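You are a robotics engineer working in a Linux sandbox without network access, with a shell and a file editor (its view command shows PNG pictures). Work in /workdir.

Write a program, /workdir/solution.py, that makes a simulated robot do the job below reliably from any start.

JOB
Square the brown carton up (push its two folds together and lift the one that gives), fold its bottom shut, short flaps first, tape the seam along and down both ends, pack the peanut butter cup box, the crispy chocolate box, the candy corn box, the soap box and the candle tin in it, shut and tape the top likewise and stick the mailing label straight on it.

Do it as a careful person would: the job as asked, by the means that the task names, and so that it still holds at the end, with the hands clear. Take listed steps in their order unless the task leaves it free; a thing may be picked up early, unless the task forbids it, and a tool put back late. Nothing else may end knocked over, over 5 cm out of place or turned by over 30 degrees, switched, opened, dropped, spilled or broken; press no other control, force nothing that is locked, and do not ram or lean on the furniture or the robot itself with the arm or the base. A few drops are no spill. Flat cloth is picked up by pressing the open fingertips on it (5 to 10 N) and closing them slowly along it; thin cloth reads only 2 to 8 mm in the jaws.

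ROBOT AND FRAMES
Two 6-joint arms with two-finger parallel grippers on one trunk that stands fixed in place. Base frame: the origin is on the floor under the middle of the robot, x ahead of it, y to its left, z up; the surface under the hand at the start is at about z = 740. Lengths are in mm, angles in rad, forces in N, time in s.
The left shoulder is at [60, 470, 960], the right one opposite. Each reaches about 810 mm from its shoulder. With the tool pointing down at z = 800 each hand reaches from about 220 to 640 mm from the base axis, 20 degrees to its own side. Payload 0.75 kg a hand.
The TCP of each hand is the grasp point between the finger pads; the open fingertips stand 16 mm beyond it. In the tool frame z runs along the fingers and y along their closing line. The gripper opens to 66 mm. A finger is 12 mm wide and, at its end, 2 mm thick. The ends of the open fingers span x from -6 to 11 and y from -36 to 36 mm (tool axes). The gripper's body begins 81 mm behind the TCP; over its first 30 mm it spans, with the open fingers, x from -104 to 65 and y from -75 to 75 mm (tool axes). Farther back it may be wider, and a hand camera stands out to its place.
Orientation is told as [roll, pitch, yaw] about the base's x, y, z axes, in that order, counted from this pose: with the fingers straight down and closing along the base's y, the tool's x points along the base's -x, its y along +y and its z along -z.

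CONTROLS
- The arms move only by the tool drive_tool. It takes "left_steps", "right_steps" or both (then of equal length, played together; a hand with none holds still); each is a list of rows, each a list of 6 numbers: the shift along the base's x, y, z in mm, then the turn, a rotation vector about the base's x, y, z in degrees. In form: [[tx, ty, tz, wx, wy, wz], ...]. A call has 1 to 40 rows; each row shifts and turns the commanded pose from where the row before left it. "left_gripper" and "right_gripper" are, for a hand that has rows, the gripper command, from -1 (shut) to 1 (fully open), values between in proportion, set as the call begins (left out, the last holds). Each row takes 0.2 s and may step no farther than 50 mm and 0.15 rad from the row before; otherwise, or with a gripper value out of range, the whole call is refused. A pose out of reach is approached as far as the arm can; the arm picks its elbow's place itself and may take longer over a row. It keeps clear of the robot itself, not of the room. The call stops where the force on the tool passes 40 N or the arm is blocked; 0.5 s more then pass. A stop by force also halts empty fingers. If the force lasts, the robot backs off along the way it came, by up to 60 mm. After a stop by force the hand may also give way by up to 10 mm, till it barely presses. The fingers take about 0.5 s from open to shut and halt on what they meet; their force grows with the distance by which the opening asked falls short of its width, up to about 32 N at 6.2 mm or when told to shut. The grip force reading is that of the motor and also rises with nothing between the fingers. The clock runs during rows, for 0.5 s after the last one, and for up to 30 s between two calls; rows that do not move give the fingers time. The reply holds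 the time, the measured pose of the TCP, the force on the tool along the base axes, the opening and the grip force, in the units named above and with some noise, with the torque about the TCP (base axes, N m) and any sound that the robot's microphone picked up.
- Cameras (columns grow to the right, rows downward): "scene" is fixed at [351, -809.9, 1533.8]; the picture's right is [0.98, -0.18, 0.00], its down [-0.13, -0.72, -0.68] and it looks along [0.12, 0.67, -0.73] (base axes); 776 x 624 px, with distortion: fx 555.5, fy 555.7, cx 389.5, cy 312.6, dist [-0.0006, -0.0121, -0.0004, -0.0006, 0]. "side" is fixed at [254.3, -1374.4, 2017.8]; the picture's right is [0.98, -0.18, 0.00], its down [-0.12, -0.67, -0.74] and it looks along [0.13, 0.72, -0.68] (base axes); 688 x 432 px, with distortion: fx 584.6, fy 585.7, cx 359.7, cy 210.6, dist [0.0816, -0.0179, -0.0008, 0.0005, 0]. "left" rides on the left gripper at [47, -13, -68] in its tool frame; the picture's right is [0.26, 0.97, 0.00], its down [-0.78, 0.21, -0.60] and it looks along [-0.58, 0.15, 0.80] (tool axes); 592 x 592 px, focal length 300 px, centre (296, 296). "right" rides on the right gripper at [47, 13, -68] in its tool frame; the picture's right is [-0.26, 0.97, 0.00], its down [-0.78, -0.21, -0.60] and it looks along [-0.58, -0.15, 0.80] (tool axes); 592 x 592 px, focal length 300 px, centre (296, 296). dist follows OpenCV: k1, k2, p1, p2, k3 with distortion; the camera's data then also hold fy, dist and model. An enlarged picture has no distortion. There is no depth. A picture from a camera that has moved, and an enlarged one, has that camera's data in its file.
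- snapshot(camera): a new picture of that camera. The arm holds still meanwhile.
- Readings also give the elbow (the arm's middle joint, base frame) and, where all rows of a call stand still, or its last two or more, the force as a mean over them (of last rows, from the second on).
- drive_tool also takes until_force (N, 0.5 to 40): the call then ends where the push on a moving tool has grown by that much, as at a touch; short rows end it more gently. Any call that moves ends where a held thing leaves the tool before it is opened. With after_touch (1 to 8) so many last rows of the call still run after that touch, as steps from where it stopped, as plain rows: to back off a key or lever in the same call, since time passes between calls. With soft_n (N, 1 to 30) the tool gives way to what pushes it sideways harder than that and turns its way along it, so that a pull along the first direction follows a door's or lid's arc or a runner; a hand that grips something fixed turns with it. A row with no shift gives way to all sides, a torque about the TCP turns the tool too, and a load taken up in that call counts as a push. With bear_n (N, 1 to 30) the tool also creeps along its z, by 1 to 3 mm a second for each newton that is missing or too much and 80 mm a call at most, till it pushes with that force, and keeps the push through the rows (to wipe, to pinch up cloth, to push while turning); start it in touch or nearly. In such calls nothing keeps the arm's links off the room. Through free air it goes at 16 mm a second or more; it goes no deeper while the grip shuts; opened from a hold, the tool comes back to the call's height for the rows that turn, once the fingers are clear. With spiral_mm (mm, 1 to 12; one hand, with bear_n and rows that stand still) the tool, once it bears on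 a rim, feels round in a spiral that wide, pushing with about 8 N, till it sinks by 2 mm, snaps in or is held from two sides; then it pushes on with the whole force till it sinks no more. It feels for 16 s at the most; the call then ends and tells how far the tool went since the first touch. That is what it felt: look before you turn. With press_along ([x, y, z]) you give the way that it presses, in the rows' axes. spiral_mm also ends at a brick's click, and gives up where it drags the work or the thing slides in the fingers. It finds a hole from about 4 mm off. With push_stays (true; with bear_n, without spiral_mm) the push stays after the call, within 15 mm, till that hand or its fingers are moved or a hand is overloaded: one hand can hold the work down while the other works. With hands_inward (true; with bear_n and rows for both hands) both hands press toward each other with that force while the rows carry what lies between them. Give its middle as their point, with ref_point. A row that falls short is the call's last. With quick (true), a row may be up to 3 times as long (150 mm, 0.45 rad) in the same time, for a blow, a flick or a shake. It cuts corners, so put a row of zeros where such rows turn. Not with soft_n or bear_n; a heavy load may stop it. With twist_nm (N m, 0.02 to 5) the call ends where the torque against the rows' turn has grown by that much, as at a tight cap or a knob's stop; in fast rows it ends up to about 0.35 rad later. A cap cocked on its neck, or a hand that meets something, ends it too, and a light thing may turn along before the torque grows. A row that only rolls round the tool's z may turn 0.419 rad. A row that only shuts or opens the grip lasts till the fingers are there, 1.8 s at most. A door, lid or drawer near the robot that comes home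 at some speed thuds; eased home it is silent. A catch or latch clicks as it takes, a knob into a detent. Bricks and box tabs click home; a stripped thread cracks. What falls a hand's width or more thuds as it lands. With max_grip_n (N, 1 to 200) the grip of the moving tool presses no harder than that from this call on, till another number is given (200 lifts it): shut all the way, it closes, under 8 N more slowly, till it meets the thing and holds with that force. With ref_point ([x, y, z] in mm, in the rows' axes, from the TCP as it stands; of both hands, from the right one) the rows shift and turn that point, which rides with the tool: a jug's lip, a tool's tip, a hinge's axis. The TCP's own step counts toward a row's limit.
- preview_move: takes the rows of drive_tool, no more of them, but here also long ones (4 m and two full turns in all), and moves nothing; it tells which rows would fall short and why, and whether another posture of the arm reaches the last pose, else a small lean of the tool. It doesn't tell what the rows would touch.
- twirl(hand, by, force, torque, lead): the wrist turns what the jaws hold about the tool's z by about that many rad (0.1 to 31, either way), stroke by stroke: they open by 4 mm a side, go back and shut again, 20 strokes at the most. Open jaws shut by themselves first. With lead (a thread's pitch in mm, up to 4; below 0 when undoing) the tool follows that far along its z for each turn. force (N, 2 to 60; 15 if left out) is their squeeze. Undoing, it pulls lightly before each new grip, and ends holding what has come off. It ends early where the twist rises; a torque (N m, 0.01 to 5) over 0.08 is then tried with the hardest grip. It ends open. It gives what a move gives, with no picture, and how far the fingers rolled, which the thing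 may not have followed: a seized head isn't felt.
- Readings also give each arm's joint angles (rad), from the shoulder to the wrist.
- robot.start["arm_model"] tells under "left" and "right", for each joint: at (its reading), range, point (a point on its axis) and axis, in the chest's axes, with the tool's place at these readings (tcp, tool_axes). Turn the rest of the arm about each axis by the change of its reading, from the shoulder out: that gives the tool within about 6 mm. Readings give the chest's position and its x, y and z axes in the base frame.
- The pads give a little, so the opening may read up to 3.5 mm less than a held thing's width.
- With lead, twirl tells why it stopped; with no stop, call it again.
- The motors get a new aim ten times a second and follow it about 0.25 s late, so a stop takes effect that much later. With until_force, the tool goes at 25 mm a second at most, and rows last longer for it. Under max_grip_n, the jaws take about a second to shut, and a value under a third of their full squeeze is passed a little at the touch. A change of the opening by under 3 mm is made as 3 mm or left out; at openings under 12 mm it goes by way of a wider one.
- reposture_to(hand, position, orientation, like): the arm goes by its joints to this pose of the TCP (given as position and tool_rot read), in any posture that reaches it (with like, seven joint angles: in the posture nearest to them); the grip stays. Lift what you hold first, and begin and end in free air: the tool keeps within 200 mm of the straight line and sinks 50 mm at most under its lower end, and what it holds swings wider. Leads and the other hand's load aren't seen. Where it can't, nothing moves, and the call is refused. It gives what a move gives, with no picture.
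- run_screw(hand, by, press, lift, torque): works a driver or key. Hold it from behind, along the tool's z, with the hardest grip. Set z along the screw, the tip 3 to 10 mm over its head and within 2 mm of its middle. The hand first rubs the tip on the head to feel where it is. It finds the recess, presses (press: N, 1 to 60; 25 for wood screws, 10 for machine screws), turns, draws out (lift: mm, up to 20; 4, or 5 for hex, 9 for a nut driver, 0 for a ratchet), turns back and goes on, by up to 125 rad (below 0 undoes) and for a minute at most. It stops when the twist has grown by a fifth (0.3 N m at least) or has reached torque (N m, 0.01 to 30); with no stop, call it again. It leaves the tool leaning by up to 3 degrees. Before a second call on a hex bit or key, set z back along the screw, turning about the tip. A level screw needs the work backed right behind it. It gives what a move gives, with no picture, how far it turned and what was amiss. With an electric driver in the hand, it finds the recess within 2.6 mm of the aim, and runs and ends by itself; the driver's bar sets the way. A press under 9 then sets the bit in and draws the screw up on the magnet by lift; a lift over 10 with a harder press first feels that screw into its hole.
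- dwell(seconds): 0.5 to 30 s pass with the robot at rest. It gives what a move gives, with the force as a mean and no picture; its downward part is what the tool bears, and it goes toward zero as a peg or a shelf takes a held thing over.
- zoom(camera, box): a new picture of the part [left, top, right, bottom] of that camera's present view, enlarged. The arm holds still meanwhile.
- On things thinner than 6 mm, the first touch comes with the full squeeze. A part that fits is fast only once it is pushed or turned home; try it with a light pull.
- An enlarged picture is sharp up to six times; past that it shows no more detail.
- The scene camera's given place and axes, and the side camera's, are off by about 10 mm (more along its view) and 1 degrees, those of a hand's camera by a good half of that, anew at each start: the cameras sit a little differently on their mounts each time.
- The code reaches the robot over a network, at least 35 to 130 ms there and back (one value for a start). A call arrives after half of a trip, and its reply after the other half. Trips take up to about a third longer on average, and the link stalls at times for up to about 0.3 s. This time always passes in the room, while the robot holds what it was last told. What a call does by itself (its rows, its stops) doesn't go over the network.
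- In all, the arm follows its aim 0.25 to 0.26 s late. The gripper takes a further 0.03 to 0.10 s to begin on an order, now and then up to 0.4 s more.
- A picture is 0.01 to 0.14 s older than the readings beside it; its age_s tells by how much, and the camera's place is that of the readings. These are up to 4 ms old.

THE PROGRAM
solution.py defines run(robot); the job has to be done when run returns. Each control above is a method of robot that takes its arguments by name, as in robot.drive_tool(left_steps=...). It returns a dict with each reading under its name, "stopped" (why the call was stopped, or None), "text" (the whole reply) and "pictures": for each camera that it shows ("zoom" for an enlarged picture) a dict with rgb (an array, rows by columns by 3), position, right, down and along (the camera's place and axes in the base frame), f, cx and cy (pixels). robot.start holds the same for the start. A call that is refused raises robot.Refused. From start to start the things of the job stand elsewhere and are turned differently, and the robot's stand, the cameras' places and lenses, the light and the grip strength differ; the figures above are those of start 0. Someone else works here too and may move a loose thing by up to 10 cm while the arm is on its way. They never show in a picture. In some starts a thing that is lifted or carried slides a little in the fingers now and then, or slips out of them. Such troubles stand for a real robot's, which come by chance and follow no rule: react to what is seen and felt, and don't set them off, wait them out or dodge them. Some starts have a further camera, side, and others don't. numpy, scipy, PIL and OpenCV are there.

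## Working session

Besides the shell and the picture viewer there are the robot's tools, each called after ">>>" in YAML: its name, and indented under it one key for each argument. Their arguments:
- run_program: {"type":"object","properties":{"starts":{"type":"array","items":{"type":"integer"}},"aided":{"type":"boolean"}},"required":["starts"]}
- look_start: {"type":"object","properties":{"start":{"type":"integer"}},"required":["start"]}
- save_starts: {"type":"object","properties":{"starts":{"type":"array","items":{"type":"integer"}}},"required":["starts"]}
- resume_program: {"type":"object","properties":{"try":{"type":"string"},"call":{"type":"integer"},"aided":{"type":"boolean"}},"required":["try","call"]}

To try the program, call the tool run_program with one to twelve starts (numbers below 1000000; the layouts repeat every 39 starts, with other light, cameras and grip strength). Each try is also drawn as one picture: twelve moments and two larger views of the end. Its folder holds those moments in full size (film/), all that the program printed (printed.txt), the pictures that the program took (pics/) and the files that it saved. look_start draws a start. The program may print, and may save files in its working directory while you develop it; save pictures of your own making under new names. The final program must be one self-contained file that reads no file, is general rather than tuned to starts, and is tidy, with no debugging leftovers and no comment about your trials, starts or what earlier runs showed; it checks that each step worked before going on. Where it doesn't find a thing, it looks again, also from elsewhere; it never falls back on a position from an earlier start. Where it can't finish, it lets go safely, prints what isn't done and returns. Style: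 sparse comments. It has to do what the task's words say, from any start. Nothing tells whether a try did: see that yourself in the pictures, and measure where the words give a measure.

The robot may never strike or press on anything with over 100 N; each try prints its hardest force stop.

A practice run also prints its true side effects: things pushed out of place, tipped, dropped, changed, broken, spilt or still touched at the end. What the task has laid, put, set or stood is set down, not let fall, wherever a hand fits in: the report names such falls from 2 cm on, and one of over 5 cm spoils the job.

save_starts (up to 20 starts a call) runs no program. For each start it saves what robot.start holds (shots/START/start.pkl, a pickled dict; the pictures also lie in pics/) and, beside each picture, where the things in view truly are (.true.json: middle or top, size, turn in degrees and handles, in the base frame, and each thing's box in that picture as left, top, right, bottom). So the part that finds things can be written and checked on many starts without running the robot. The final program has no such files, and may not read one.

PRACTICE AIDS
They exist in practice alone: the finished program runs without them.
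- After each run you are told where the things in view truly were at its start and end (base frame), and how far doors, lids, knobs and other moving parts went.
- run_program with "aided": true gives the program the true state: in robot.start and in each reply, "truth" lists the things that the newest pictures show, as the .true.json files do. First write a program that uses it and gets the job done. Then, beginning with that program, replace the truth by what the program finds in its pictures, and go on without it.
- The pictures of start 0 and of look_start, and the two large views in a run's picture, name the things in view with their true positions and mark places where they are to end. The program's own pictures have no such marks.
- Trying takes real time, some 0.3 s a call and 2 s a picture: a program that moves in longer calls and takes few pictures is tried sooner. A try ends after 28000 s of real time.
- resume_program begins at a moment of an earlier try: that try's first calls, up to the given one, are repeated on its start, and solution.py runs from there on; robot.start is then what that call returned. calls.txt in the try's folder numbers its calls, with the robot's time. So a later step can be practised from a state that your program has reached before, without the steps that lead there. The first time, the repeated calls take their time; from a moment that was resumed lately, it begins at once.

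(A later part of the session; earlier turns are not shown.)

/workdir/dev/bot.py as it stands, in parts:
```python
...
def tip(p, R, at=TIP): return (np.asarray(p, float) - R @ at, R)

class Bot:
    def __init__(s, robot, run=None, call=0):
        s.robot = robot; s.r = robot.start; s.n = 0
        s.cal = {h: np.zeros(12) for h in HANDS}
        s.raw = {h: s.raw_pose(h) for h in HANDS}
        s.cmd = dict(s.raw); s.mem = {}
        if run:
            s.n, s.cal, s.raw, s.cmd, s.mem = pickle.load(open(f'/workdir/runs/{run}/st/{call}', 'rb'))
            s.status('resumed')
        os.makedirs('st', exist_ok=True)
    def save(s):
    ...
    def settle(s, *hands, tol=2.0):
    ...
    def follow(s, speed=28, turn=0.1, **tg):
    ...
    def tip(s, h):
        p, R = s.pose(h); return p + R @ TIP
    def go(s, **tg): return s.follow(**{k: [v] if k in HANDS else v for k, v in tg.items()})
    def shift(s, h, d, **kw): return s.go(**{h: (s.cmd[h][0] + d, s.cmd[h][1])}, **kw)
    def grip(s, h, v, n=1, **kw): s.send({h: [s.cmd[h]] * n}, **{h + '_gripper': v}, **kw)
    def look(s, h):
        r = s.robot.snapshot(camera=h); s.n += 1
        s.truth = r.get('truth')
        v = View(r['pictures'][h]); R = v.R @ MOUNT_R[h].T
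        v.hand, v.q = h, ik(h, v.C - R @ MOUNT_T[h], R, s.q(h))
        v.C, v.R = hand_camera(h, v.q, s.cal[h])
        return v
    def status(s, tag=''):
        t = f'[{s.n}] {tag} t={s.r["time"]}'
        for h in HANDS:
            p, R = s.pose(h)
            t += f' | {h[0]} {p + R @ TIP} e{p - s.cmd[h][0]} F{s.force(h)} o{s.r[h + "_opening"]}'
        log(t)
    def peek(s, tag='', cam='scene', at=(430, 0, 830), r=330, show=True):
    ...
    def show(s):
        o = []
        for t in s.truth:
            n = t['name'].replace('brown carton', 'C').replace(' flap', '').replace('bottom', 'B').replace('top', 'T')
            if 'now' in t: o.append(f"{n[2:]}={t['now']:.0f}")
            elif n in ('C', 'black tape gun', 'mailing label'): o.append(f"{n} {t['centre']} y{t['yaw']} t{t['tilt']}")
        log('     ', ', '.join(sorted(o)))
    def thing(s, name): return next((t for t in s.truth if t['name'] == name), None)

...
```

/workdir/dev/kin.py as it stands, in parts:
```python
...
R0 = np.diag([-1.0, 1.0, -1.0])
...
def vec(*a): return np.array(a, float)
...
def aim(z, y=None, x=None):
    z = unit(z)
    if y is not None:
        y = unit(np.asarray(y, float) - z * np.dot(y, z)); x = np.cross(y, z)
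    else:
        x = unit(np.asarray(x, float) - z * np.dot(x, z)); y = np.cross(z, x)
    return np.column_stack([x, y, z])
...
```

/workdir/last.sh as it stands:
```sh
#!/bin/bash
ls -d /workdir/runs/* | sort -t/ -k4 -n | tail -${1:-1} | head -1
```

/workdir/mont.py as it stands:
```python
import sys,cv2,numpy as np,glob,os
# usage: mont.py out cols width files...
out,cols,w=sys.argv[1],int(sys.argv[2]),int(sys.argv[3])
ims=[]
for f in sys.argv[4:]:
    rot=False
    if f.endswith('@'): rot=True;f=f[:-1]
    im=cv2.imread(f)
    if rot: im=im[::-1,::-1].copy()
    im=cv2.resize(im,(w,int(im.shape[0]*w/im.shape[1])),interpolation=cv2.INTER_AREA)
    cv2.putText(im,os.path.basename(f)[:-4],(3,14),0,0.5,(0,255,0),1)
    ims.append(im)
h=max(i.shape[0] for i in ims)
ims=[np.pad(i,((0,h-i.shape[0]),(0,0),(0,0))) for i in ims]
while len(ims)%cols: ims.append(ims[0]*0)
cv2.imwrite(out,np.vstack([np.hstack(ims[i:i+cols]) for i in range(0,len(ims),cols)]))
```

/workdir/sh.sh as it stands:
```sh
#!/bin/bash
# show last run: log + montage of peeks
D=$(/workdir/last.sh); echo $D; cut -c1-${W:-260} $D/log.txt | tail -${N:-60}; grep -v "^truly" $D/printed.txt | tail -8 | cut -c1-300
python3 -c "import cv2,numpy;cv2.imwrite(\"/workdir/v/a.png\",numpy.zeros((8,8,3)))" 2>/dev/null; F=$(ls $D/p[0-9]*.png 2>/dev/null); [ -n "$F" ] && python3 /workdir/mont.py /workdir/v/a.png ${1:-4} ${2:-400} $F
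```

View /workdir/v/a.png

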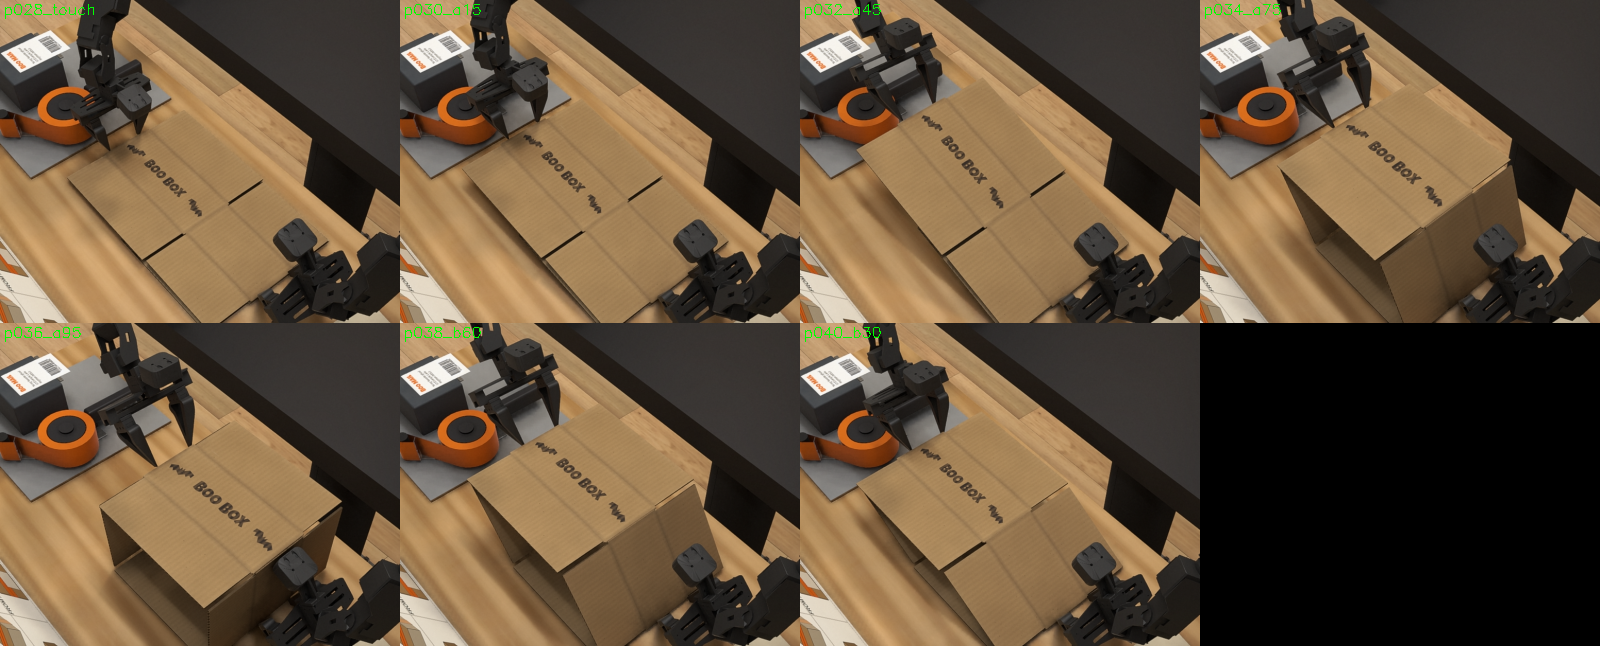

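```bash
cd /workdir; cat runs/011_start16/log.txt | cut -c1-300; ls runs/011_start16 shots/16/pics; python3 -c "
import json
d=json.load(open('shots/16/pics/000_scene.true.json'))
for t in d['things']: print(t)
"
```

```text
[19] resumed t=23.4 | l [376.6 327.9 979.9] e[ 0.9 -2.1 -4.2] F[ 4.8 -0.9  0.8] o66.0 | r [ 376.6 -326.5  987.7] e[0.8 3.3 3.7] F[3.1 1.2 0.7] o66.0
[20]  t=27.8 | l [434.6 208.  794.7] e[-4.1  2.1 -5.3] F[-3.2  0.8  1.3] o66.0 | r [ 436.5 -226.   832.7] e[-1.9 -0.1  2.7] F[-4.3 -3.2  0.5] o66.0
[21]  t=29.8 | l [434.1 205.5 755.2] e[-4.5  1.6 -4.9] F[-2.3  1.6  1.8] o66.0 | r [ 434.6 -227.7  763.5] e[-3.7 -1.7  3.5] F[0.7 0.4 1.9] o66.0
[25]  t=33.2 | l [438.3 203.7 760.4] e[-0.7 -0.3  0.4] F[ 3.  -0.7 -3.8] o66.0 | r [ 438.3 -227.1  757.6] e[-0.6 -1.  -2.4] F[ 1.3  0.6 -2.2] o66.0
[26]  t=34.8 | l [437.4 202.8 744.1] e[-1.6 -0.1  2.1] F[-1.6  1.3  2.3] o66.0 | r [ 438.3 -225.6  747.8] e[-0.7  0.3  2.8] F[1.4 0.8 1.5] o66.0
[27]  t=36.7 | l [439.1 204.6 743.7] e[0.1 1.7 1.6] F[-3.1  3.5  4.9] o66.0 | r [ 443.8 -212.1  746.8] e[ 4.7 -9.1  1.8] F[-4.8 -7.1  2.7] o66.0
      C [440.0, 82.0, 742.0] y-90.0 t0, back wall=178, black tape gun [458.0, -326.0, 775.0] y0.0 t0, left B=0, left T=0, left wall=2, mailing label [464.0, -469.0, 821.0] y-90.0 t0, right B=-0, right T=-0, right wall=2
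[29] arc15 t=38.5 | l [441.  205.8 744.1] e[1.9 2.9 2. ] F[-3.2  4.9  4.4] o66.0 | r [ 443.8 -207.8  782.4] e[ 4.7 -9.4 -2.1] F[ 5.4 -2.5 -2.3] o66.0
      C [443.0, 84.0, 752.0] y-90.0 t5, back wall=178, black tape gun [458.0, -326.0, 775.0] y0.0 t0, left B=0, left T=0, left wall=2, mailing label [464.0, -469.0, 821.0] y-90.0 t0, right B=-0, right T=-0, right wall=2
[31] arc45 t=41.4 | l [444.  212.2 743.2] e[4.9 9.2 1.2] F[-3.4  8.7  8.8] o66.0 | r [ 455.8 -189.7  849.2] e[ 16.4 -29.   -4.8] F[  4.5 -10.6   1.3] o66.0
      C [447.0, 92.0, 772.0] y-89.0 t15, back wall=178, black tape gun [458.0, -326.0, 775.0] y0.0 t0, left B=0, left T=0, left wall=2, mailing label [464.0, -469.0, 821.0] y-90.0 t0, right B=-0, right T=-0, right wall=2
[33] arc75 t=44.2 | l [446.  213.6 742.8] e[ 6.8 10.5  0.8] F[-0.9  4.5  2. ] o66.0 | r [447.  -99.1 895.8] e[ 7.8 -7.7 -1.8] F[-4.8 -4.8  1.4] o66.0
      C [453.0, 86.0, 742.0] y-88.0 t0, back B=0, back wall=111, left B=0, left T=0, left wall=69, mailing label [464.0, -469.0, 821.0] y-90.0 t0, right B=-0, right T=-0, right wall=69
[35] arc95 t=46.3 | l [446.  213.6 742.8] e[ 6.8 10.5  0.8] F[-1.1  6.8  1.1] o66.0 | r [446.3 -39.  908.2] e[ 7.1 -2.9  3.2] F[-5.3 -7.2  6.4] o66.0
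      C [455.0, 84.0, 742.0] y-88.0 t0, back B=0, back wall=89, left B=0, left T=0, left wall=91, mailing label [464.0, -469.0, 821.0] y-90.0 t0, right B=-0, right T=-0, right wall=91
[37] arc60 t=49.3 | l [442.4 208.2 742.8] e[3.3 5.1 0.8] F[-0.4  3.1  1.8] o66.0 | r [ 443.6 -133.9  878.1] e[ 4.5 -4.6 -1.8] F[ 5.6  0.8 -0.8] o66.0
      C [455.0, 81.0, 742.0] y-90.0 t0, back B=0, back wall=123, left B=0, left T=0, left wall=57, mailing label [464.0, -469.0, 821.0] y-90.0 t0, right B=0, right T=-0, right wall=57
[39] arc30 t=52.1 | l [441.8 205.5 743.3] e[2.7 2.5 1.3] F[-0.3  1.   1.2] o66.0 | r [ 441.  -188.1  822.2] e[ 2.  -4.3  0.7] F[-3.1 -1.4  0.7] o66.0
      C [454.0, 81.0, 742.0] y-89.0 t0, back wall=149, black tape gun [458.0, -326.0, 775.0] y0.0 t0, left B=0, left T=0, left wall=31, mailing label [464.0, -469.0, 821.0] y-90.0 t0, right B=0, right T=-0, right wall=31
runs/011_start16:
calls.txt
film
film.png
log.txt
p028_touch.png
p030_a15.png
p032_a45.png
p034_a75.png
p036_a95.png
p038_b60.png
p040_b30.png
pics
printed.txt
solution.py
st

shots/16/pics:
000_left.json
000_left.png
000_left.true.json
000_right.json
000_right.png
000_right.true.json
000_scene.json
000_scene.png
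000_scene.true.json
000_side.json
000_side.png
000_side.true.json
{'name': 'brown carton', 'centre': [439.0, 75.0, 742.0], 'size': [240.0, 101.0, 4.0], 'yaw': -90.0, 'tilt': 0, 'foot_top_z': [740.0, 743.0], 'box': [350, 311, 470, 385]}
{'name': 'peanut butter cup box', 'centre': [611.0, 437.0, 760.0], 'size': [110.0, 52.0, 28.0], 'yaw': -6.0, 'tilt': 0, 'foot_top_z': [746.0, 774.0], 'box': [432, 516, 526, 607]}
{'name': 'brown carton inside', 'top': [394.0, 75.0, 828.0], 'size': [228.0, 158.0], 'yaw': -90.0}
{'name': 'crispy chocolate box', 'centre': [601.0, 345.0, 759.0], 'size': [105.0, 50.0, 26.0], 'yaw': -4.0, 'tilt': 0, 'foot_top_z': [746.0, 772.0], 'box': [393, 461, 479, 542]}
{'name': 'candy corn box', 'centre': [477.0, 452.0, 761.0], 'size': [85.0, 50.0, 30.0], 'yaw': -9.0, 'tilt': 0, 'foot_top_z': [746.0, 776.0], 'box': [520, 467, 598, 537]}
{'name': 'soap box', 'centre': [472.0, 359.0, 761.0], 'size': [75.0, 50.0, 30.0], 'yaw': -6.0, 'tilt': 0, 'foot_top_z': [746.0, 776.0], 'box': [477, 418, 544, 481]}
{'name': 'candle tin', 'centre': [384.0, 408.0, 764.0], 'size': [54.0, 54.0, 36.0], 'yaw': -96.0, 'tilt': 0, 'foot_top_z': [746.0, 782.0], 'box': [557, 412, 601, 457]}
{'name': 'mailing label', 'centre': [464.0, -469.0, 821.0], 'size': [76.0, 114.0, 0.0], 'yaw': -90.0, 'tilt': 0, 'foot_top_z': [820.0, 822.0], 'box': [160, 97, 234, 142]}
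{'name': 'brown carton back bottom flap', 'centre': [345.0, -95.0, 752.0], 'handles': [[310.0, -134.0, 752.0]], 'moves': 'turns', 'axis': [0.0, -1.0, 0.0], 'pivot': [388.0, -95.0, 752.0], 'now': 0.0, 'shut_open': [90.0, 0.0], 'box': [315, 180, 436, 278]}
{'name': 'brown carton front bottom flap', 'centre': [345.0, 75.0, 742.0], 'handles': [[310.0, 114.0, 742.0]], 'moves': 'turns', 'axis': [0.0, 1.0, 0.0], 'pivot': [388.0, 75.0, 742.0], 'now': 0.0, 'shut_open': [90.0, 0.0], 'box': [398, 254, 505, 346]}
{'name': 'brown carton left bottom flap', 'centre': [349.0, 110.0, 749.0], 'handles': [[314.0, 83.0, 750.0]], 'moves': 'turns', 'axis': [0.0, -1.0, 0.03], 'pivot': [392.0, 110.0, 749.0], 'now': 0.0, 'shut_open': [90.0, 0.0], 'box': [399, 255, 505, 346]}
{'name': 'brown carton back wall', 'centre': [439.0, -95.0, 752.0], 'moves': 'turns', 'axis': [-1.0, 0.0, 0.0], 'pivot': [439.0, -215.0, 750.0], 'now': 178.0, 'shut_open': [90.0, 0.0], 'box': [268, 200, 399, 312]}
{'name': 'brown carton right bottom flap', 'centre': [349.0, -130.0, 745.0], 'handles': [[314.0, -103.0, 744.0]], 'moves': 'turns', 'axis': [0.0, 1.0, -0.03], 'pivot': [392.0, -130.0, 745.0], 'now': -0.0, 'shut_open': [90.0, 0.0]}
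{'name': 'brown carton left wall', 'centre': [439.0, 110.0, 749.0], 'moves': 'turns', 'axis': [-1.0, 0.0, 0.0], 'pivot': [439.0, 25.0, 750.0], 'now': 2.0, 'shut_open': [90.0, 0.0], 'box': [354, 280, 468, 382]}
{'name': 'brown carton right wall', 'centre': [439.0, -130.0, 745.0], 'moves': 'turns', 'axis': [-1.0, 0.0, 0.0], 'pivot': [439.0, -45.0, 743.0], 'now': 2.0, 'shut_open': [90.0, 0.0]}
{'name': 'brown carton back top flap', 'centre': [533.0, -95.0, 752.0], 'handles': [[568.0, -95.0, 752.0]], 'moves': 'turns', 'axis': [0.0, 1.0, 0.0], 'pivot': [490.0, -95.0, 752.0], 'now': 0.0, 'shut_open': [90.0, 0.0], 'box': [228, 228, 351, 339]}
```

```bash
cd /workdir; ls -la v pics runs/011_start16/pics runs/007_start16 runs/007_start16/pics | head -100; cat runs/011_start16/printed.txt | cut -c1-600
```

```text
pics:
total 8
drwxr-xr-x 2 agent agent 4096 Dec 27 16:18 .
drwxr-xr-x 8 agent agent 4096 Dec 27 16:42 ..

runs/007_start16:
total 13404
drwxr-xr-x  5 agent agent     4096 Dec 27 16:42 .
drwxr-xr-x 12 agent agent     4096 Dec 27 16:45 ..
-rw-r--r--  1 agent agent      354 Jan  1  1970 calls.txt
-rw-r--r--  1 agent agent 12621729 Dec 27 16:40 calviews.pkl
drwxr-xr-x  2 agent agent     4096 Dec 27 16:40 film
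-rw-r--r--  1 agent agent  1068147 Jan  1  1970 film.png
-rw-r--r--  1 agent agent      310 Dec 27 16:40 log.txt
drwxr-xr-x  2 agent agent     4096 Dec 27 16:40 pics
-rw-r--r--  1 agent agent        0 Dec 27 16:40 printed.txt
-rw-r--r--  1 agent agent      200 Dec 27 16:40 solution.py
drwxr-xr-x  2 agent agent     4096 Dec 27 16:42 st

runs/007_start16/pics:
total 7820
drwxr-xr-x 2 agent agent   4096 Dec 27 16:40 .
drwxr-xr-x 5 agent agent   4096 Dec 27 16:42 ..
-rw-r--r-- 1 agent agent    195 Jan  1  1970 000_left.json
-rw-r--r-- 1 agent agent 387551 Jan  1  1970 000_left.png
-rw-r--r-- 1 agent agent    195 Jan  1  1970 000_right.json
-rw-r--r-- 1 agent agent 551702 Jan  1  1970 000_right.png
-rw-r--r-- 1 agent agent    274 Jan  1  1970 000_scene.json
-rw-r--r-- 1 agent agent 661442 Jan  1  1970 000_scene.png
-rw-r--r-- 1 agent agent    276 Jan  1  1970 000_side.json
-rw-r--r-- 1 agent agent 488162 Jan  1  1970 000_side.png
-rw-r--r-- 1 agent agent    195 Jan  1  1970 002_left.json
-rw-r--r-- 1 agent agent 390070 Jan  1  1970 002_left.png
-rw-r--r-- 1 agent agent    197 Jan  1  1970 003_right.json
-rw-r--r-- 1 agent agent 552036 Jan  1  1970 003_right.png
-rw-r--r-- 1 agent agent    198 Jan  1  1970 005_left.json
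-rw-r--r-- 1 agent agent 404826 Jan  1  1970 005_left.png
-rw-r--r-- 1 agent agent    197 Jan  1  1970 006_right.json
-rw-r--r-- 1 agent agent 565756 Jan  1  1970 006_right.png
-rw-r--r-- 1 agent agent    198 Jan  1  1970 009_left.json
-rw-r--r-- 1 agent agent 425947 Jan  1  1970 009_left.png
-rw-r--r-- 1 agent agent    196 Jan  1  1970 010_right.json
-rw-r--r-- 1 agent agent 572726 Jan  1  1970 010_right.png
-rw-r--r-- 1 agent agent    196 Jan  1  1970 012_left.json
-rw-r--r-- 1 agent agent 416566 Jan  1  1970 012_left.png
-rw-r--r-- 1 agent agent    196 Jan  1  1970 013_right.json
-rw-r--r-- 1 agent agent 566478 Jan  1  1970 013_right.png
-rw-r--r-- 1 agent agent    195 Jan  1  1970 016_left.json
-rw-r--r-- 1 agent agent 401581 Jan  1  1970 016_left.png
-rw-r--r-- 1 agent agent    197 Jan  1  1970 017_right.json
-rw-r--r-- 1 agent agent 549652 Jan  1  1970 017_right.png
-rw-r--r-- 1 agent agent    198 Jan  1  1970 019_left.json
-rw-r--r-- 1 agent agent 413170 Jan  1  1970 019_left.png
-rw-r--r-- 1 agent agent    196 Jan  1  1970 020_right.json
-rw-r--r-- 1 agent agent 555266 Jan  1  1970 020_right.png

runs/011_start16/pics:
total 4324
drwxr-xr-x 2 agent agent   4096 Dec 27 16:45 .
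drwxr-xr-x 5 agent agent   4096 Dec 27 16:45 ..
-rw-r--r-- 1 agent agent    194 Jan  1  1970 035_zoom.json
-rw-r--r-- 1 agent agent 629303 Jan  1  1970 035_zoom.png
-rw-r--r-- 1 agent agent    194 Jan  1  1970 037_zoom.json
-rw-r--r-- 1 agent agent 629868 Jan  1  1970 037_zoom.png
-rw-r--r-- 1 agent agent    194 Jan  1  1970 040_zoom.json
-rw-r--r-- 1 agent agent 626205 Jan  1  1970 040_zoom.png
-rw-r--r-- 1 agent agent    194 Jan  1  1970 042_zoom.json
-rw-r--r-- 1 agent agent 622375 Jan  1  1970 042_zoom.png
-rw-r--r-- 1 agent agent    194 Jan  1  1970 044_zoom.json
-rw-r--r-- 1 agent agent 625482 Jan  1  1970 044_zoom.png
-rw-r--r-- 1 agent agent    193 Jan  1  1970 047_zoom.json
-rw-r--r-- 1 agent agent 622849 Jan  1  1970 047_zoom.png
-rw-r--r-- 1 agent agent    194 Jan  1  1970 050_zoom.json
-rw-r--r-- 1 agent agent 625967 Jan  1  1970 050_zoom.png

v:
total 13340
drwxr-xr-x 2 agent agent    4096 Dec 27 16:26 .
drwxr-xr-x 8 agent agent    4096 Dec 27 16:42 ..
-rw-r--r-- 1 agent agent 1261761 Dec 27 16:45 a.png
-rw-r--r-- 1 agent agent 1049901 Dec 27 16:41 b.png
-rw-r--r-- 1 agent agent 3440040 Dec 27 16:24 m0.png
-rw-r--r-- 1 agent agent 3476668 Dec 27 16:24 m1.png
-rw-r--r-- 1 agent agent 3290431 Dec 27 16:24 m2.png
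-rw-r--r-- 1 agent agent 1118858 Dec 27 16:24 m3.png
```

View /workdir/shots/16/pics/000_scene.png

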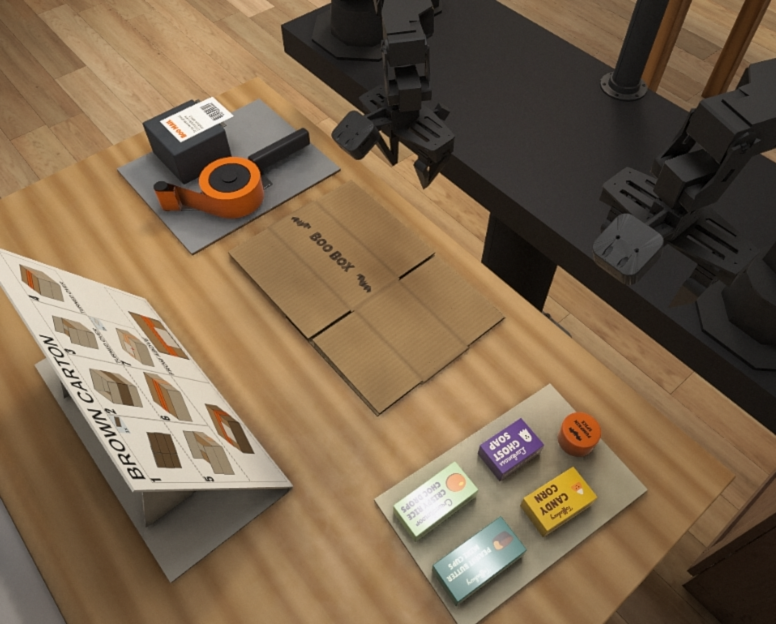

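```bash
cd /workdir; cat > solution.py <<'E'
import sys; sys.path.insert(0,'/workdir/dev')
from bot import *
def run(robot):
    b=Bot(robot,'011_start16',35)
    xc=446
    Rl=aim(vec(0,-np.sin(0.75),-np.cos(0.75)),y=X)
    RR=lambda t: aim(vec(0,np.sin(np.radians(t)),-np.cos(np.radians(t))),y=-X)
    # lay the left hand flatter, then overfold
    R2=aim(vec(0,-np.sin(1.15),-np.cos(1.15)),y=X)
    b.go(left=tip(vec(xc,206,752),R2)); b.status('flat')
    def arc(a0,a1):
        P=[]
        for a in np.linspace(a0,a1,int(abs(a1-a0)/3)+1)[1:]:
            t=np.radians(a); r=160; off=7
            p=vec(xc,-43-r*np.cos(t)-off*np.sin(t),745+r*np.sin(t)-off*np.cos(t))
            P.append(tip(p,RR(40)))
        b.follow(right=P); b.status(f'arc{a1}')
    b.peek('a95')
    arc(95,110); b.peek('a110')
    arc(110,120); b.peek('a120')
    arc(120,100); b.peek('b100')
    arc(100,80); b.peek('b80')
    arc(80,60); b.peek('b60')
    b.shift('right',vec(0,-70,60)); b.peek('free')
    b.grip('right',1,25); b.peek('free5')
E
```

```text
(no output)
```

>>> resume_program:
  try: "011_start16"
  call: 35
  aided: true

```text
start 16: the program ran to its end; ended at 65 s after 16 calls; force stops 0; side effects: parcel treats is still touched; picture: runs/012_start16/film.png
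truly, at the start (base frame, mm): brown carton middle [439.0, 75.0, 742.0], turned -90.0 degrees; peanut butter cup box middle [611.0, 437.0, 760.0], turned -6.0 degrees; brown carton inside top [394.0, 75.0, 828.0], turned -90.0 degrees; crispy chocolate box middle [601.0, 345.0, 759.0], turned -4.0 degrees; candy corn box middle [477.0, 452.0, 761.0], turned -9.0 degrees; soap box middle [472.0, 359.0, 761.0], turned -6.0 degrees; candle tin middle [384.0, 408.0, 764.0], turned -96.0 degrees; mailing label middle [464.0, -469.0, 821.0], turned -90.0 degrees; brown carton back bottom flap middle [345.0, -95.0, 752.0], turned to 0.0 degrees (shut 90.0, open 0.0); brown carton front bottom flap middle [345.0, 75.0, 742.0], turned to 0.0 degrees (shut 90.0, open 0.0); brown carton left bottom flap middle [349.0, 110.0, 749.0], turned to 0.0 degrees (shut 90.0, open 0.0); brown carton back wall middle [439.0, -95.0, 752.0], turned to 178.0 degrees (shut 90.0, open 0.0); brown carton right bottom flap middle [349.0, -130.0, 745.0], turned to -0.0 degrees (shut 90.0, open 0.0); brown carton left wall middle [439.0, 110.0, 749.0], turned to 2.0 degrees (shut 90.0, open 0.0); brown carton right wall middle [439.0, -130.0, 745.0], turned to 2.0 degrees (shut 90.0, open 0.0); brown carton back top flap middle [533.0, -95.0, 752.0], turned to 0.0 degrees (shut 90.0, open 0.0)
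truly, at the end (base frame, mm): brown carton middle [462.0, 70.0, 742.0], turned -88.0 degrees; peanut butter cup box middle [612.0, 437.0, 760.0], turned -6.0 degrees; brown carton inside top [418.0, 69.0, 828.0], turned -88.0 degrees; crispy chocolate box middle [602.0, 344.0, 759.0], turned -4.0 degrees; candy corn box middle [478.0, 452.0, 761.0], turned -9.0 degrees; soap box middle [473.0, 359.0, 761.0], turned -6.0 degrees; candle tin middle [385.0, 407.0, 764.0], turned -96.0 degrees; mailing label middle [464.0, -469.0, 821.0], turned -90.0 degrees; brown carton left wall middle [460.0, 138.0, 811.0], turned to 50.9 degrees (shut 90.0, open 0.0); brown carton left bottom flap middle [370.0, 135.0, 811.0], turned to 0.0 degrees (shut 90.0, open 0.0); brown carton left top flap middle [550.0, 141.0, 811.0], turned to 0.0 degrees (shut 90.0, open 0.0); brown carton front bottom flap middle [369.0, 67.0, 742.0], turned to 0.0 degrees (shut 90.0, open 0.0); brown carton right wall middle [467.0, -105.0, 809.0], turned to 50.9 degrees (shut 90.0, open 0.0); brown carton front top flap middle [556.0, 73.0, 742.0], turned to 0.2 degrees (shut 90.0, open 0.0); brown carton back wall middle [465.0, -37.0, 877.0], turned to 129.1 degrees (shut 90.0, open 0.0); brown carton right bottom flap middle [378.0, -107.0, 808.0], turned to 0.0 degrees (shut 90.0, open 0.0)
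truly, parts that move: brown carton back bottom flap turns from 90 (shut) to 0 (open) degrees: 0 at the start, 0 to 0 on the way, 0 at the end; brown carton front bottom flap turns from 90 (shut) to 0 (open) degrees: 0 at the start, 0 to 0 on the way, 0 at the end; brown carton left bottom flap turns from 90 (shut) to 0 (open) degrees: 0 at the start, 0 to 0 on the way, 0 at the end; brown carton back wall turns from 90 (shut) to 0 (open) degrees: 178 at the start, 60.2 to 178 on the way, 129.1 at the end; brown carton right bottom flap turns from 90 (shut) to 0 (open) degrees: -0 at the start, -0 to -0 on the way, 0 at the end; brown carton left wall turns from 90 (shut) to 0 (open) degrees: 2 at the start, 2 to 119.8 on the way, 50.9 at the end; brown carton right wall turns from 90 (shut) to 0 (open) degrees: 2 at the start, 2 to 119.8 on the way, 50.9 at the end; brown carton back top flap turns from 90 (shut) to 0 (open) degrees: 0 at the start, 0 to 0 on the way, 0 at the end
```

```bash
cd /workdir; ./sh.sh
```

```text
/workdir/runs/012_start16
[35] resumed t=46.3 | l [446.  213.6 742.8] e[ 6.8 10.5  0.8] F[-0.2  7.1  1.5] o66.0 | r [446.3 -39.  908.2] e[ 7.1 -2.9  3.2] F[-7.5 -9.2  5.9] o66.0
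[36] flat t=47.9 | l [447.  209.6 756.6] e[1.  3.6 4.6] F[-7.3  4.6 14.4] o66.0 | r [445.8 -37.8 907. ] e[ 6.8 -1.7  2. ] F[-3.2 -5.1  4.8] o66.0
      C [457.0, 81.0, 742.0] y-89.0 t0, back B=0, back wall=88, left B=0, left T=0, left wall=92, mailing label [464.0, -469.0, 821.0] y-90.0 t0, right B=0, right T=-0, right wall=92
[38] arc110 t=49.8 | l [446.9 210.  756.4] e[1.  4.  4.4] F[-8.7  3.9 14.6] o66.0 | r [449.7   5.5 897.7] e[ 3.7  0.4 -0. ] F[-4.5 -4.5  2.3] o66.0
      C [461.0, 76.0, 742.0] y-88.0 t0, back B=0, back wall=71, left B=0, left T=0, left wall=109, mailing label [464.0, -469.0, 821.0] y-90.0 t0, right B=0, right T=-0, right wall=109
[40] arc120 t=51.2 | l [448.7 209.7 758. ] e[2.6 3.8 5.9] F[-7.7  4.3 13.4] o66.0 | r [450.9  27.7 885.8] e[ 4.8 -3.2 -1.2] F[-5.4 -6.5  2.9] o66.0
      C [462.0, 70.0, 742.0] y-88.0 t0, back B=0, back wall=60, left B=0, left T=0, left wall=120, mailing label [464.0, -469.0, 821.0] y-90.0 t0, right B=0, right T=-0, right wall=120
[42] arc100 t=53.2 | l [448.7 209.7 758. ] e[2.6 3.8 5.9] F[-7.6  3.6 13. ] o66.0 | r [450.9 -22.5 896.8] e[ 4.9 -0.2 -6.9] F[ 5.7  2.9 -1. ] o66.0
      C [462.0, 70.0, 742.0] y-88.0 t0, back B=0, back wall=77, left B=0, left T=0, left wall=103, mailing label [464.0, -469.0, 821.0] y-90.0 t0, right B=0, right T=-0, right wall=103
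[44] arc80 t=55.2 | l [449.2 209.6 758.3] e[3.2 3.7 6.1] F[-6.4  4.7 13.3] o66.0 | r [450.  -80.1 895.2] e[ 4.  -2.2 -6.1] F[ 5.4  2.8 -1.2] o66.0
      C [462.0, 70.0, 742.0] y-88.0 t0, back B=0, back wall=98, left B=0, left T=0, left wall=82, mailing label [464.0, -469.0, 821.0] y-90.0 t0, right B=0, right T=-0, right wall=82
[46] arc60 t=57.4 | l [449.2 209.6 758.3] e[3.2 3.7 6.1] F[-6.5  3.  12. ] o66.0 | r [ 447.8 -130.3  875.6] e[ 1.8 -0.9 -4.3] F[ 6.1  2.3 -1.1] o66.0
      C [462.0, 70.0, 742.0] y-88.0 t0, back B=0, back wall=118, left B=0, left T=0, left wall=62, mailing label [464.0, -469.0, 821.0] y-90.0 t0, right B=0, right T=-0, right wall=62
      C [462.0, 70.0, 742.0] y-88.0 t0, back wall=129, front B=0, front T=0, left B=0, left T=0, left wall=51, mailing label [464.0, -469.0, 821.0] y-90.0 t0, right B=0, right wall=51
      C [462.0, 70.0, 742.0] y-88.0 t0, back wall=129, front B=0, front T=0, left B=0, left T=0, left wall=51, mailing label [464.0, -469.0, 821.0] y-90.0 t0, right B=0, right wall=51
```

View /workdir/v/a.png

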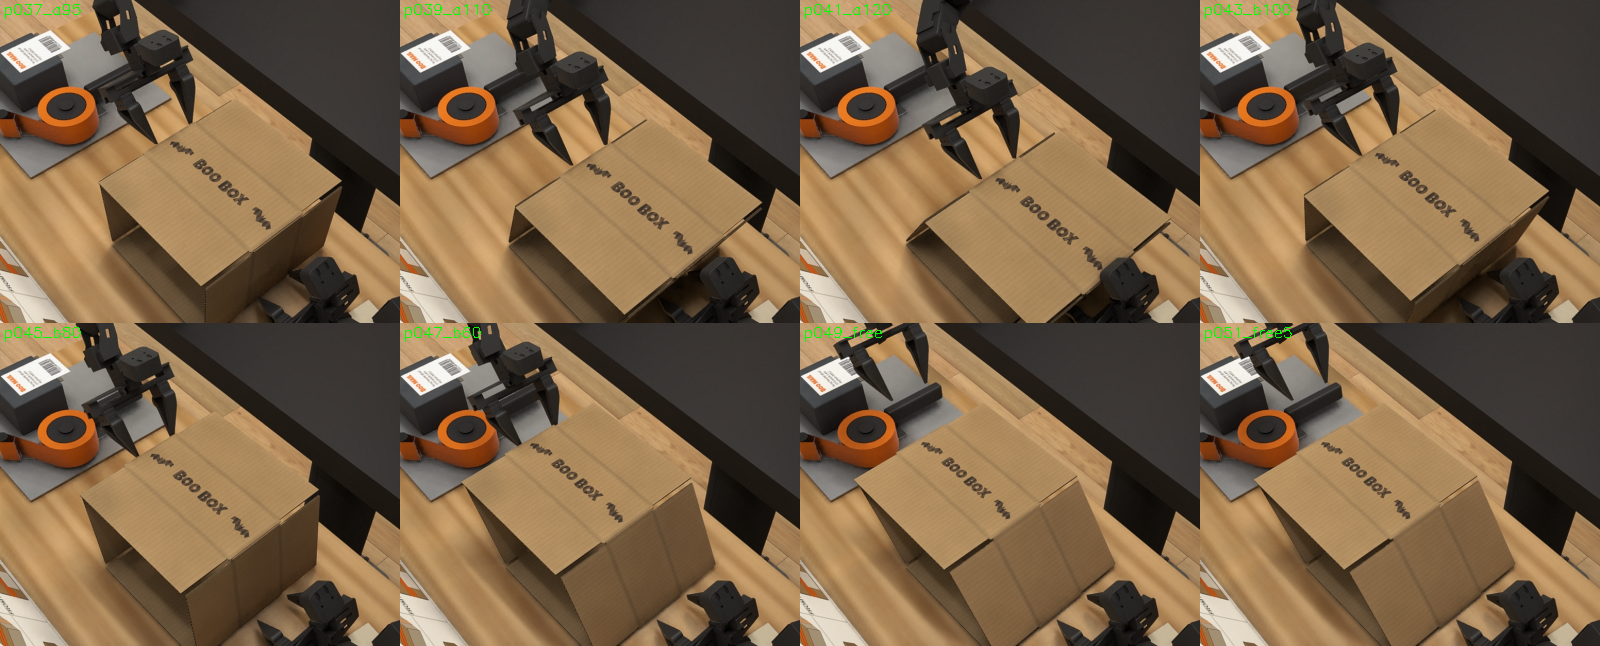

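```bash
cd /workdir; python3 - <<'E'
import re
s=open('dev/bot.py').read()
s=s.replace("""    def thing(s, name)""","""    def tr(s, cam='scene'):
        r = s.robot.snapshot(camera=cam); s.n += 1; s.truth = r.get('truth'); s.show()
    def thing(s, name)""")
s=s.replace("elif n in ('C', 'black tape gun', 'mailing label'):","elif n in s.watch:")
s=s.replace("class Bot:\n","class Bot:\n    watch = ['C']\n")
open('dev/bot.py','w').write(s)
E
cat > solution.py <<'E'
import sys; sys.path.insert(0,'/workdir/dev')
from bot import *
def run(robot):
    b=Bot(robot,'012_start16',40)
    xc=446
    RR=lambda t: aim(vec(0,np.sin(np.radians(t)),-np.cos(np.radians(t))),y=-X)
    b.shift('left',vec(0,10,25)); b.shift('left',vec(0,150,60)); b.shift('left',vec(-50,0,150))
    def arc(a0,a1):
        P=[]
        for a in np.linspace(a0,a1,int(abs(a1-a0)/5)+1)[1:]:
            t=np.radians(a); r=155; off=3
            p=vec(xc,-48-r*np.cos(t)-off*np.sin(t),745+r*np.sin(t)-off*np.cos(t))
            P.append(tip(p,RR(np.interp(a,[120,160],[40,48]))))
        b.follow(right=P); b.status(f'arc{a1}')
    b.tr()
    a=120
    for m in (135,150,160,168):
        arc(a,m); b.peek(f'a{m}')
        a=50
        arc(m,a); b.tr()
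    b.peek('end')
E
```

```text
(no output)
```

>>> resume_program:
  try: "012_start16"
  call: 40
  aided: true

```text
start 16: the program ran to its end; ended at 93 s after 21 calls; force stops 0; side effects: none; picture: runs/013_start16/film.png
truly, at the start (base frame, mm): brown carton middle [439.0, 75.0, 742.0], turned -90.0 degrees; peanut butter cup box middle [611.0, 437.0, 760.0], turned -6.0 degrees; brown carton inside top [394.0, 75.0, 828.0], turned -90.0 degrees; crispy chocolate box middle [601.0, 345.0, 759.0], turned -4.0 degrees; candy corn box middle [477.0, 452.0, 761.0], turned -9.0 degrees; soap box middle [472.0, 359.0, 761.0], turned -6.0 degrees; candle tin middle [384.0, 408.0, 764.0], turned -96.0 degrees; mailing label middle [464.0, -469.0, 821.0], turned -90.0 degrees; brown carton back bottom flap middle [345.0, -95.0, 752.0], turned to 0.0 degrees (shut 90.0, open 0.0); brown carton front bottom flap middle [345.0, 75.0, 742.0], turned to 0.0 degrees (shut 90.0, open 0.0); brown carton left bottom flap middle [349.0, 110.0, 749.0], turned to 0.0 degrees (shut 90.0, open 0.0); brown carton back wall middle [439.0, -95.0, 752.0], turned to 178.0 degrees (shut 90.0, open 0.0); brown carton right bottom flap middle [349.0, -130.0, 745.0], turned to -0.0 degrees (shut 90.0, open 0.0); brown carton left wall middle [439.0, 110.0, 749.0], turned to 2.0 degrees (shut 90.0, open 0.0); brown carton right wall middle [439.0, -130.0, 745.0], turned to 2.0 degrees (shut 90.0, open 0.0); brown carton back top flap middle [533.0, -95.0, 752.0], turned to 0.0 degrees (shut 90.0, open 0.0)
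truly, at the end (base frame, mm): brown carton middle [487.0, 172.0, 742.0], turned -92.0 degrees; peanut butter cup box middle [612.0, 437.0, 760.0], turned -6.0 degrees; brown carton inside top [443.0, 174.0, 828.0], turned -92.0 degrees; crispy chocolate box middle [601.0, 345.0, 759.0], turned -4.0 degrees; candy corn box middle [477.0, 452.0, 761.0], turned -9.0 degrees; soap box middle [475.0, 373.0, 761.0], turned -22.0 degrees; candle tin middle [384.0, 407.0, 764.0], turned -96.0 degrees; mailing label middle [464.0, -469.0, 821.0], turned -90.0 degrees; brown carton left bottom flap middle [403.0, 299.0, 829.0], turned to -0.0 degrees (shut 90.0, open 0.0); black tape gun middle [458.0, -326.0, 775.0], turned 0.0 degrees; brown carton left wall middle [492.0, 295.0, 829.0], turned to 91.2 degrees (shut 90.0, open 0.0); brown carton back bottom flap middle [394.0, 179.0, 915.0], turned to 0.0 degrees (shut 90.0, open 0.0); brown carton right wall middle [482.0, 52.0, 829.0], turned to 91.2 degrees (shut 90.0, open 0.0); brown carton right bottom flap middle [392.0, 57.0, 828.0], turned to 1.5 degrees (shut 90.0, open 0.0); brown carton back wall middle [487.0, 176.0, 915.0], turned to 88.8 degrees (shut 90.0, open 0.0); brown carton right top flap middle [572.0, 48.0, 829.0], turned to -0.0 degrees (shut 90.0, open 0.0)
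truly, parts that move: brown carton back bottom flap turns from 90 (shut) to 0 (open) degrees: 0 at the start, 0 to 0 on the way, 0 at the end; brown carton front bottom flap turns from 90 (shut) to 0 (open) degrees: 0 at the start, 0 to 0.1 on the way, 0.1 at the end; brown carton left bottom flap turns from 90 (shut) to 0 (open) degrees: 0 at the start, 0 to 0 on the way, -0 at the end; brown carton back wall turns from 90 (shut) to 0 (open) degrees: 178 at the start, 45 to 178 on the way, 88.8 at the end; brown carton right bottom flap turns from 90 (shut) to 0 (open) degrees: -0 at the start, -0 to 2.1 on the way, 1.5 at the end; brown carton left wall turns from 90 (shut) to 0 (open) degrees: 2 at the start, 2 to 135 on the way, 91.2 at the end; brown carton right wall turns from 90 (shut) to 0 (open) degrees: 2 at the start, 2 to 135 on the way, 91.2 at the end; brown carton back top flap turns from 90 (shut) to 0 (open) degrees: 0 at the start, 0 to 0 on the way, 0 at the end
```

```bash
cd /workdir; ./sh.sh 5 320
```

```text
/workdir/runs/013_start16
[40] resumed t=51.2 | l [448.7 209.7 758. ] e[2.6 3.8 5.9] F[-6.9  5.1 13.4] o66.0 | r [450.9  27.7 885.8] e[ 4.8 -3.2 -1.2] F[-6.  -7.6  2.5] o66.0
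      C [462.0, 69.0, 742.0] y-89.0 t0, back B=0, back T=0, back wall=59, front B=0, front T=0, left wall=121, right B=0, right T=-0, right wall=121
[45] arc135 t=57.3 | l [395.9 366.  988.7] e[-0.1 -0.   1.7] F[ 3.4  0.2 -1.7] o66.0 | r [450.1  58.1 854.3] e[ 4.  -1.3 -2.3] F[-5.1 -5.3  2.1] o66.0
      C [462.0, 70.0, 742.0] y-89.0 t0, back B=0, back T=0, back wall=45, front B=0, front T=0, right B=0, right T=-0, right wall=135
[47] arc50 t=61.5 | l [395.  365.7 989.2] e[-1.  -0.3  2.2] F[ 3.8  0.8 -1.1] o66.0 | r [ 447.  -151.7  859.9] e[ 1.  -1.5 -1.8] F[2.9 1.2 0. ] o66.0
      C [462.0, 71.0, 742.0] y-89.0 t0, back B=0, back T=0, back wall=103, right B=0, right T=-0, right wall=77
[49] arc150 t=66.3 | l [394.4 365.6 989.4] e[-1.6 -0.4  2.4] F[ 2.4 -0.1 -2.1] o66.0 | r [458.6  85.8 846. ] e[12.3  0.6 20.6] F[-4.  -9.7 17.1] o66.0
      C [469.0, 104.0, 742.0] y-92.0 t0, back B=0, back T=0, back wall=45, front B=0, front T=0, right B=0, right T=-0, right wall=135
[51] arc50 t=71.2 | l [394.4 365.6 989.4] e[-1.6 -0.4  2.4] F[ 1.9  0.9 -0.5] o66.0 | r [ 448.8 -152.3  861. ] e[ 2.9 -2.  -0.7] F[2.2 1.2 0.4] o66.0
      C [469.0, 105.0, 742.0] y-91.0 t0, back B=0, back wall=95, left B=-0, left wall=85, right B=0, right T=-0, right wall=85
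[53] arc160 t=76.6 | l [393.7 365.6 989.3] e[-2.3 -0.4  2.3] F[ 2.4  0.8 -1. ] o66.0 | r [459.6 100.6 833.3] e[13.2  3.4 32.1] F[ -6.7 -11.   20.6] o66.0
      C [480.0, 132.0, 742.0] y-92.0 t0, back B=0, back T=0, back wall=45, front B=0, front T=0, right B=2, right T=-0, right wall=135
[55] arc50 t=81.9 | l [393.7 365.6 989.9] e[-2.3 -0.5  2.9] F[ 1.6  0.4 -1.5] o66.0 | r [ 446.6 -151.2  858. ] e[ 0.7 -1.  -3.6] F[ 2.9  1.1 -0.4] o66.0
      C [479.0, 136.0, 742.0] y-92.0 t0, back B=0, left B=-0, left wall=89, right B=2, right T=-0, right wall=89
[57] arc168 t=87.3 | l [393.9 366.2 989.9] e[-2.2  0.2  2.9] F[ 0.8  0.  -0.8] o66.0 | r [457.  107.  802.7] e[10.5  3.6 22.3] F[-6.  -8.2 16.9] o65.8
      C [488.0, 168.0, 742.0] y-92.0 t0, back B=0, back wall=45, front B=0, front T=0, left B=-0, right B=2, right T=-0, right wall=135
[59] arc50 t=92.7 | l [393.8 366.2 990.5] e[-2.2  0.2  3.5] F[ 1.  -0.5 -0.1] o66.0 | r [ 448.2 -153.7  860.1] e[ 2.2 -3.4 -1.6] F[2.9 0.7 1.1] o66.0
      C [487.0, 172.0, 742.0] y-92.0 t0, back B=0, back wall=89, left B=-0, left wall=91, right B=2, right T=-0, right wall=91
      C [487.0, 172.0, 742.0] y-92.0 t0, back B=0, back wall=89, left B=-0, left wall=91, right B=2, right T=-0, right wall=91
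```

View /workdir/v/a.png

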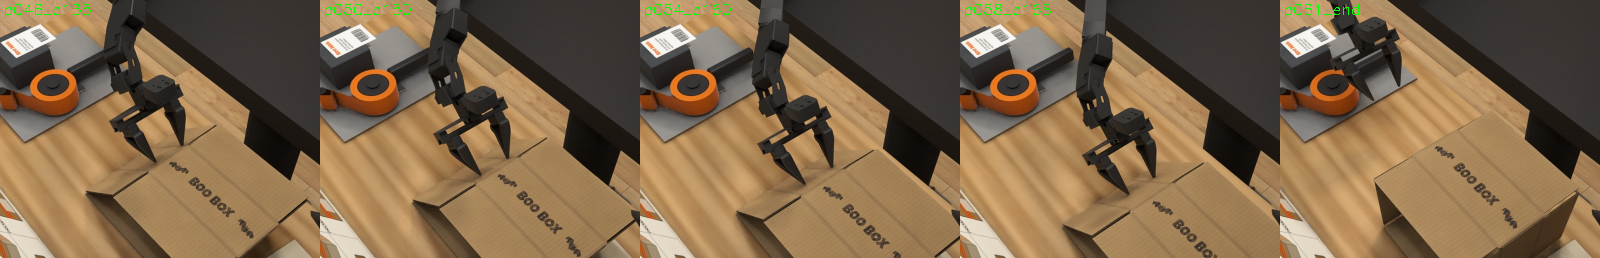

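```bash
cd /workdir
cat > solution.py <<'E'
import sys; sys.path.insert(0,'/workdir/dev')
from bot import *
def run(robot):
    b=Bot(robot,'007_start16',19); b.watch=['black tape gun']
    roller=vec(599,-376,775)
    g=roller+vec(-183,33,-5)
    b.go(right=(g+vec(0,0,100),R0)); b.settle('right'); 
    cv2.imwrite(f'p{b.n:03d}_h.png',b.look('right').rgb[:,:,::-1])
    b.go(right=(g,R0),speed=12); b.settle('right'); b.status('down')
    b.grip('right',-1,5); b.status('grip'); 
    cv2.imwrite(f'p{b.n:03d}_h.png',b.look('right').rgb[:,:,::-1]); b.show()
    b.shift('right',vec(0,0,120),speed=10); b.status('lift'); b.peek('lift',at=(480,-330,850),r=250)
    cv2.imwrite(f'p{b.n:03d}_h.png',b.look('right').rgb[:,:,::-1])
    d=vec(np.cos(1.15),np.sin(1.15),0)
    Rv=aim(d,x=Z)
    b.go(right=(vec(470,-200,1030),Rv),speed=15,turn=0.07); b.status('vert'); b.peek('vert',at=(470,-200,920),r=250)
    cv2.imwrite(f'p{b.n:03d}_h.png',b.look('right').rgb[:,:,::-1])
    b.peek('vert',cam='side',at=(470,-200,920),r=250)
E
```

```text
(no output)
```

>>> resume_program:
  try: "007_start16"
  call: 19
  aided: true

```text
start 16: the program ran to its end; ended at 46 s after 17 calls; force stops 0; side effects: parcel gun is still touched; picture: runs/014_start16/film.png
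truly, at the start (base frame, mm): brown carton middle [439.0, 75.0, 742.0], turned -90.0 degrees; peanut butter cup box middle [611.0, 437.0, 760.0], turned -6.0 degrees; brown carton inside top [394.0, 75.0, 828.0], turned -90.0 degrees; crispy chocolate box middle [601.0, 345.0, 759.0], turned -4.0 degrees; candy corn box middle [477.0, 452.0, 761.0], turned -9.0 degrees; soap box middle [472.0, 359.0, 761.0], turned -6.0 degrees; candle tin middle [384.0, 408.0, 764.0], turned -96.0 degrees; mailing label middle [464.0, -469.0, 821.0], turned -90.0 degrees; brown carton back bottom flap middle [345.0, -95.0, 752.0], turned to 0.0 degrees (shut 90.0, open 0.0); brown carton front bottom flap middle [345.0, 75.0, 742.0], turned to 0.0 degrees (shut 90.0, open 0.0); brown carton left bottom flap middle [349.0, 110.0, 749.0], turned to 0.0 degrees (shut 90.0, open 0.0); brown carton back wall middle [439.0, -95.0, 752.0], turned to 178.0 degrees (shut 90.0, open 0.0); brown carton right bottom flap middle [349.0, -130.0, 745.0], turned to -0.0 degrees (shut 90.0, open 0.0); brown carton left wall middle [439.0, 110.0, 749.0], turned to 2.0 degrees (shut 90.0, open 0.0); brown carton right wall middle [439.0, -130.0, 745.0], turned to 2.0 degrees (shut 90.0, open 0.0); brown carton back top flap middle [533.0, -95.0, 752.0], turned to 0.0 degrees (shut 90.0, open 0.0)
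truly, at the end (base frame, mm): brown carton middle [439.0, 75.0, 742.0], turned -90.0 degrees; peanut butter cup box middle [611.0, 437.0, 760.0], turned -6.0 degrees; brown carton inside top [394.0, 75.0, 828.0], turned -90.0 degrees; crispy chocolate box middle [601.0, 345.0, 759.0], turned -4.0 degrees; candy corn box middle [477.0, 452.0, 761.0], turned -9.0 degrees; soap box middle [472.0, 359.0, 761.0], turned -6.0 degrees; candle tin middle [384.0, 408.0, 764.0], turned -96.0 degrees; mailing label middle [464.0, -469.0, 821.0], turned -90.0 degrees; black tape gun middle [493.0, -182.0, 970.0], turned 70.0 degrees; brown carton right wall middle [439.0, -130.0, 745.0], turned to 2.0 degrees (shut 90.0, open 0.0); brown carton back wall middle [439.0, -95.0, 752.0], turned to 178.0 degrees (shut 90.0, open 0.0); brown carton right top flap middle [529.0, -130.0, 745.0], turned to -0.0 degrees (shut 90.0, open 0.0); brown carton back top flap middle [533.0, -95.0, 752.0], turned to 0.0 degrees (shut 90.0, open 0.0); treat board middle [512.0, 403.0, 743.0], turned -96.0 degrees; brown carton right bottom flap middle [349.0, -130.0, 745.0], turned to -0.0 degrees (shut 90.0, open 0.0); brown carton back bottom flap middle [345.0, -95.0, 752.0], turned to 0.0 degrees (shut 90.0, open 0.0)
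truly, parts that move: brown carton back bottom flap turns from 90 (shut) to 0 (open) degrees: 0 at the start, 0 to 0 on the way, 0 at the end; brown carton front bottom flap turns from 90 (shut) to 0 (open) degrees: 0 at the start, 0 to 0 on the way, 0 at the end; brown carton left bottom flap turns from 90 (shut) to 0 (open) degrees: 0 at the start, 0 to 0 on the way, 0 at the end; brown carton back wall turns from 90 (shut) to 0 (open) degrees: 178 at the start, 178 to 178 on the way, 178 at the end; brown carton right bottom flap turns from 90 (shut) to 0 (open) degrees: -0 at the start, -0 to -0 on the way, -0 at the end; brown carton left wall turns from 90 (shut) to 0 (open) degrees: 2 at the start, 2 to 2 on the way, 2 at the end; brown carton right wall turns from 90 (shut) to 0 (open) degrees: 2 at the start, 2 to 2 on the way, 2 at the end; brown carton back top flap turns from 90 (shut) to 0 (open) degrees: 0 at the start, 0 to 0 on the way, 0 at the end
```

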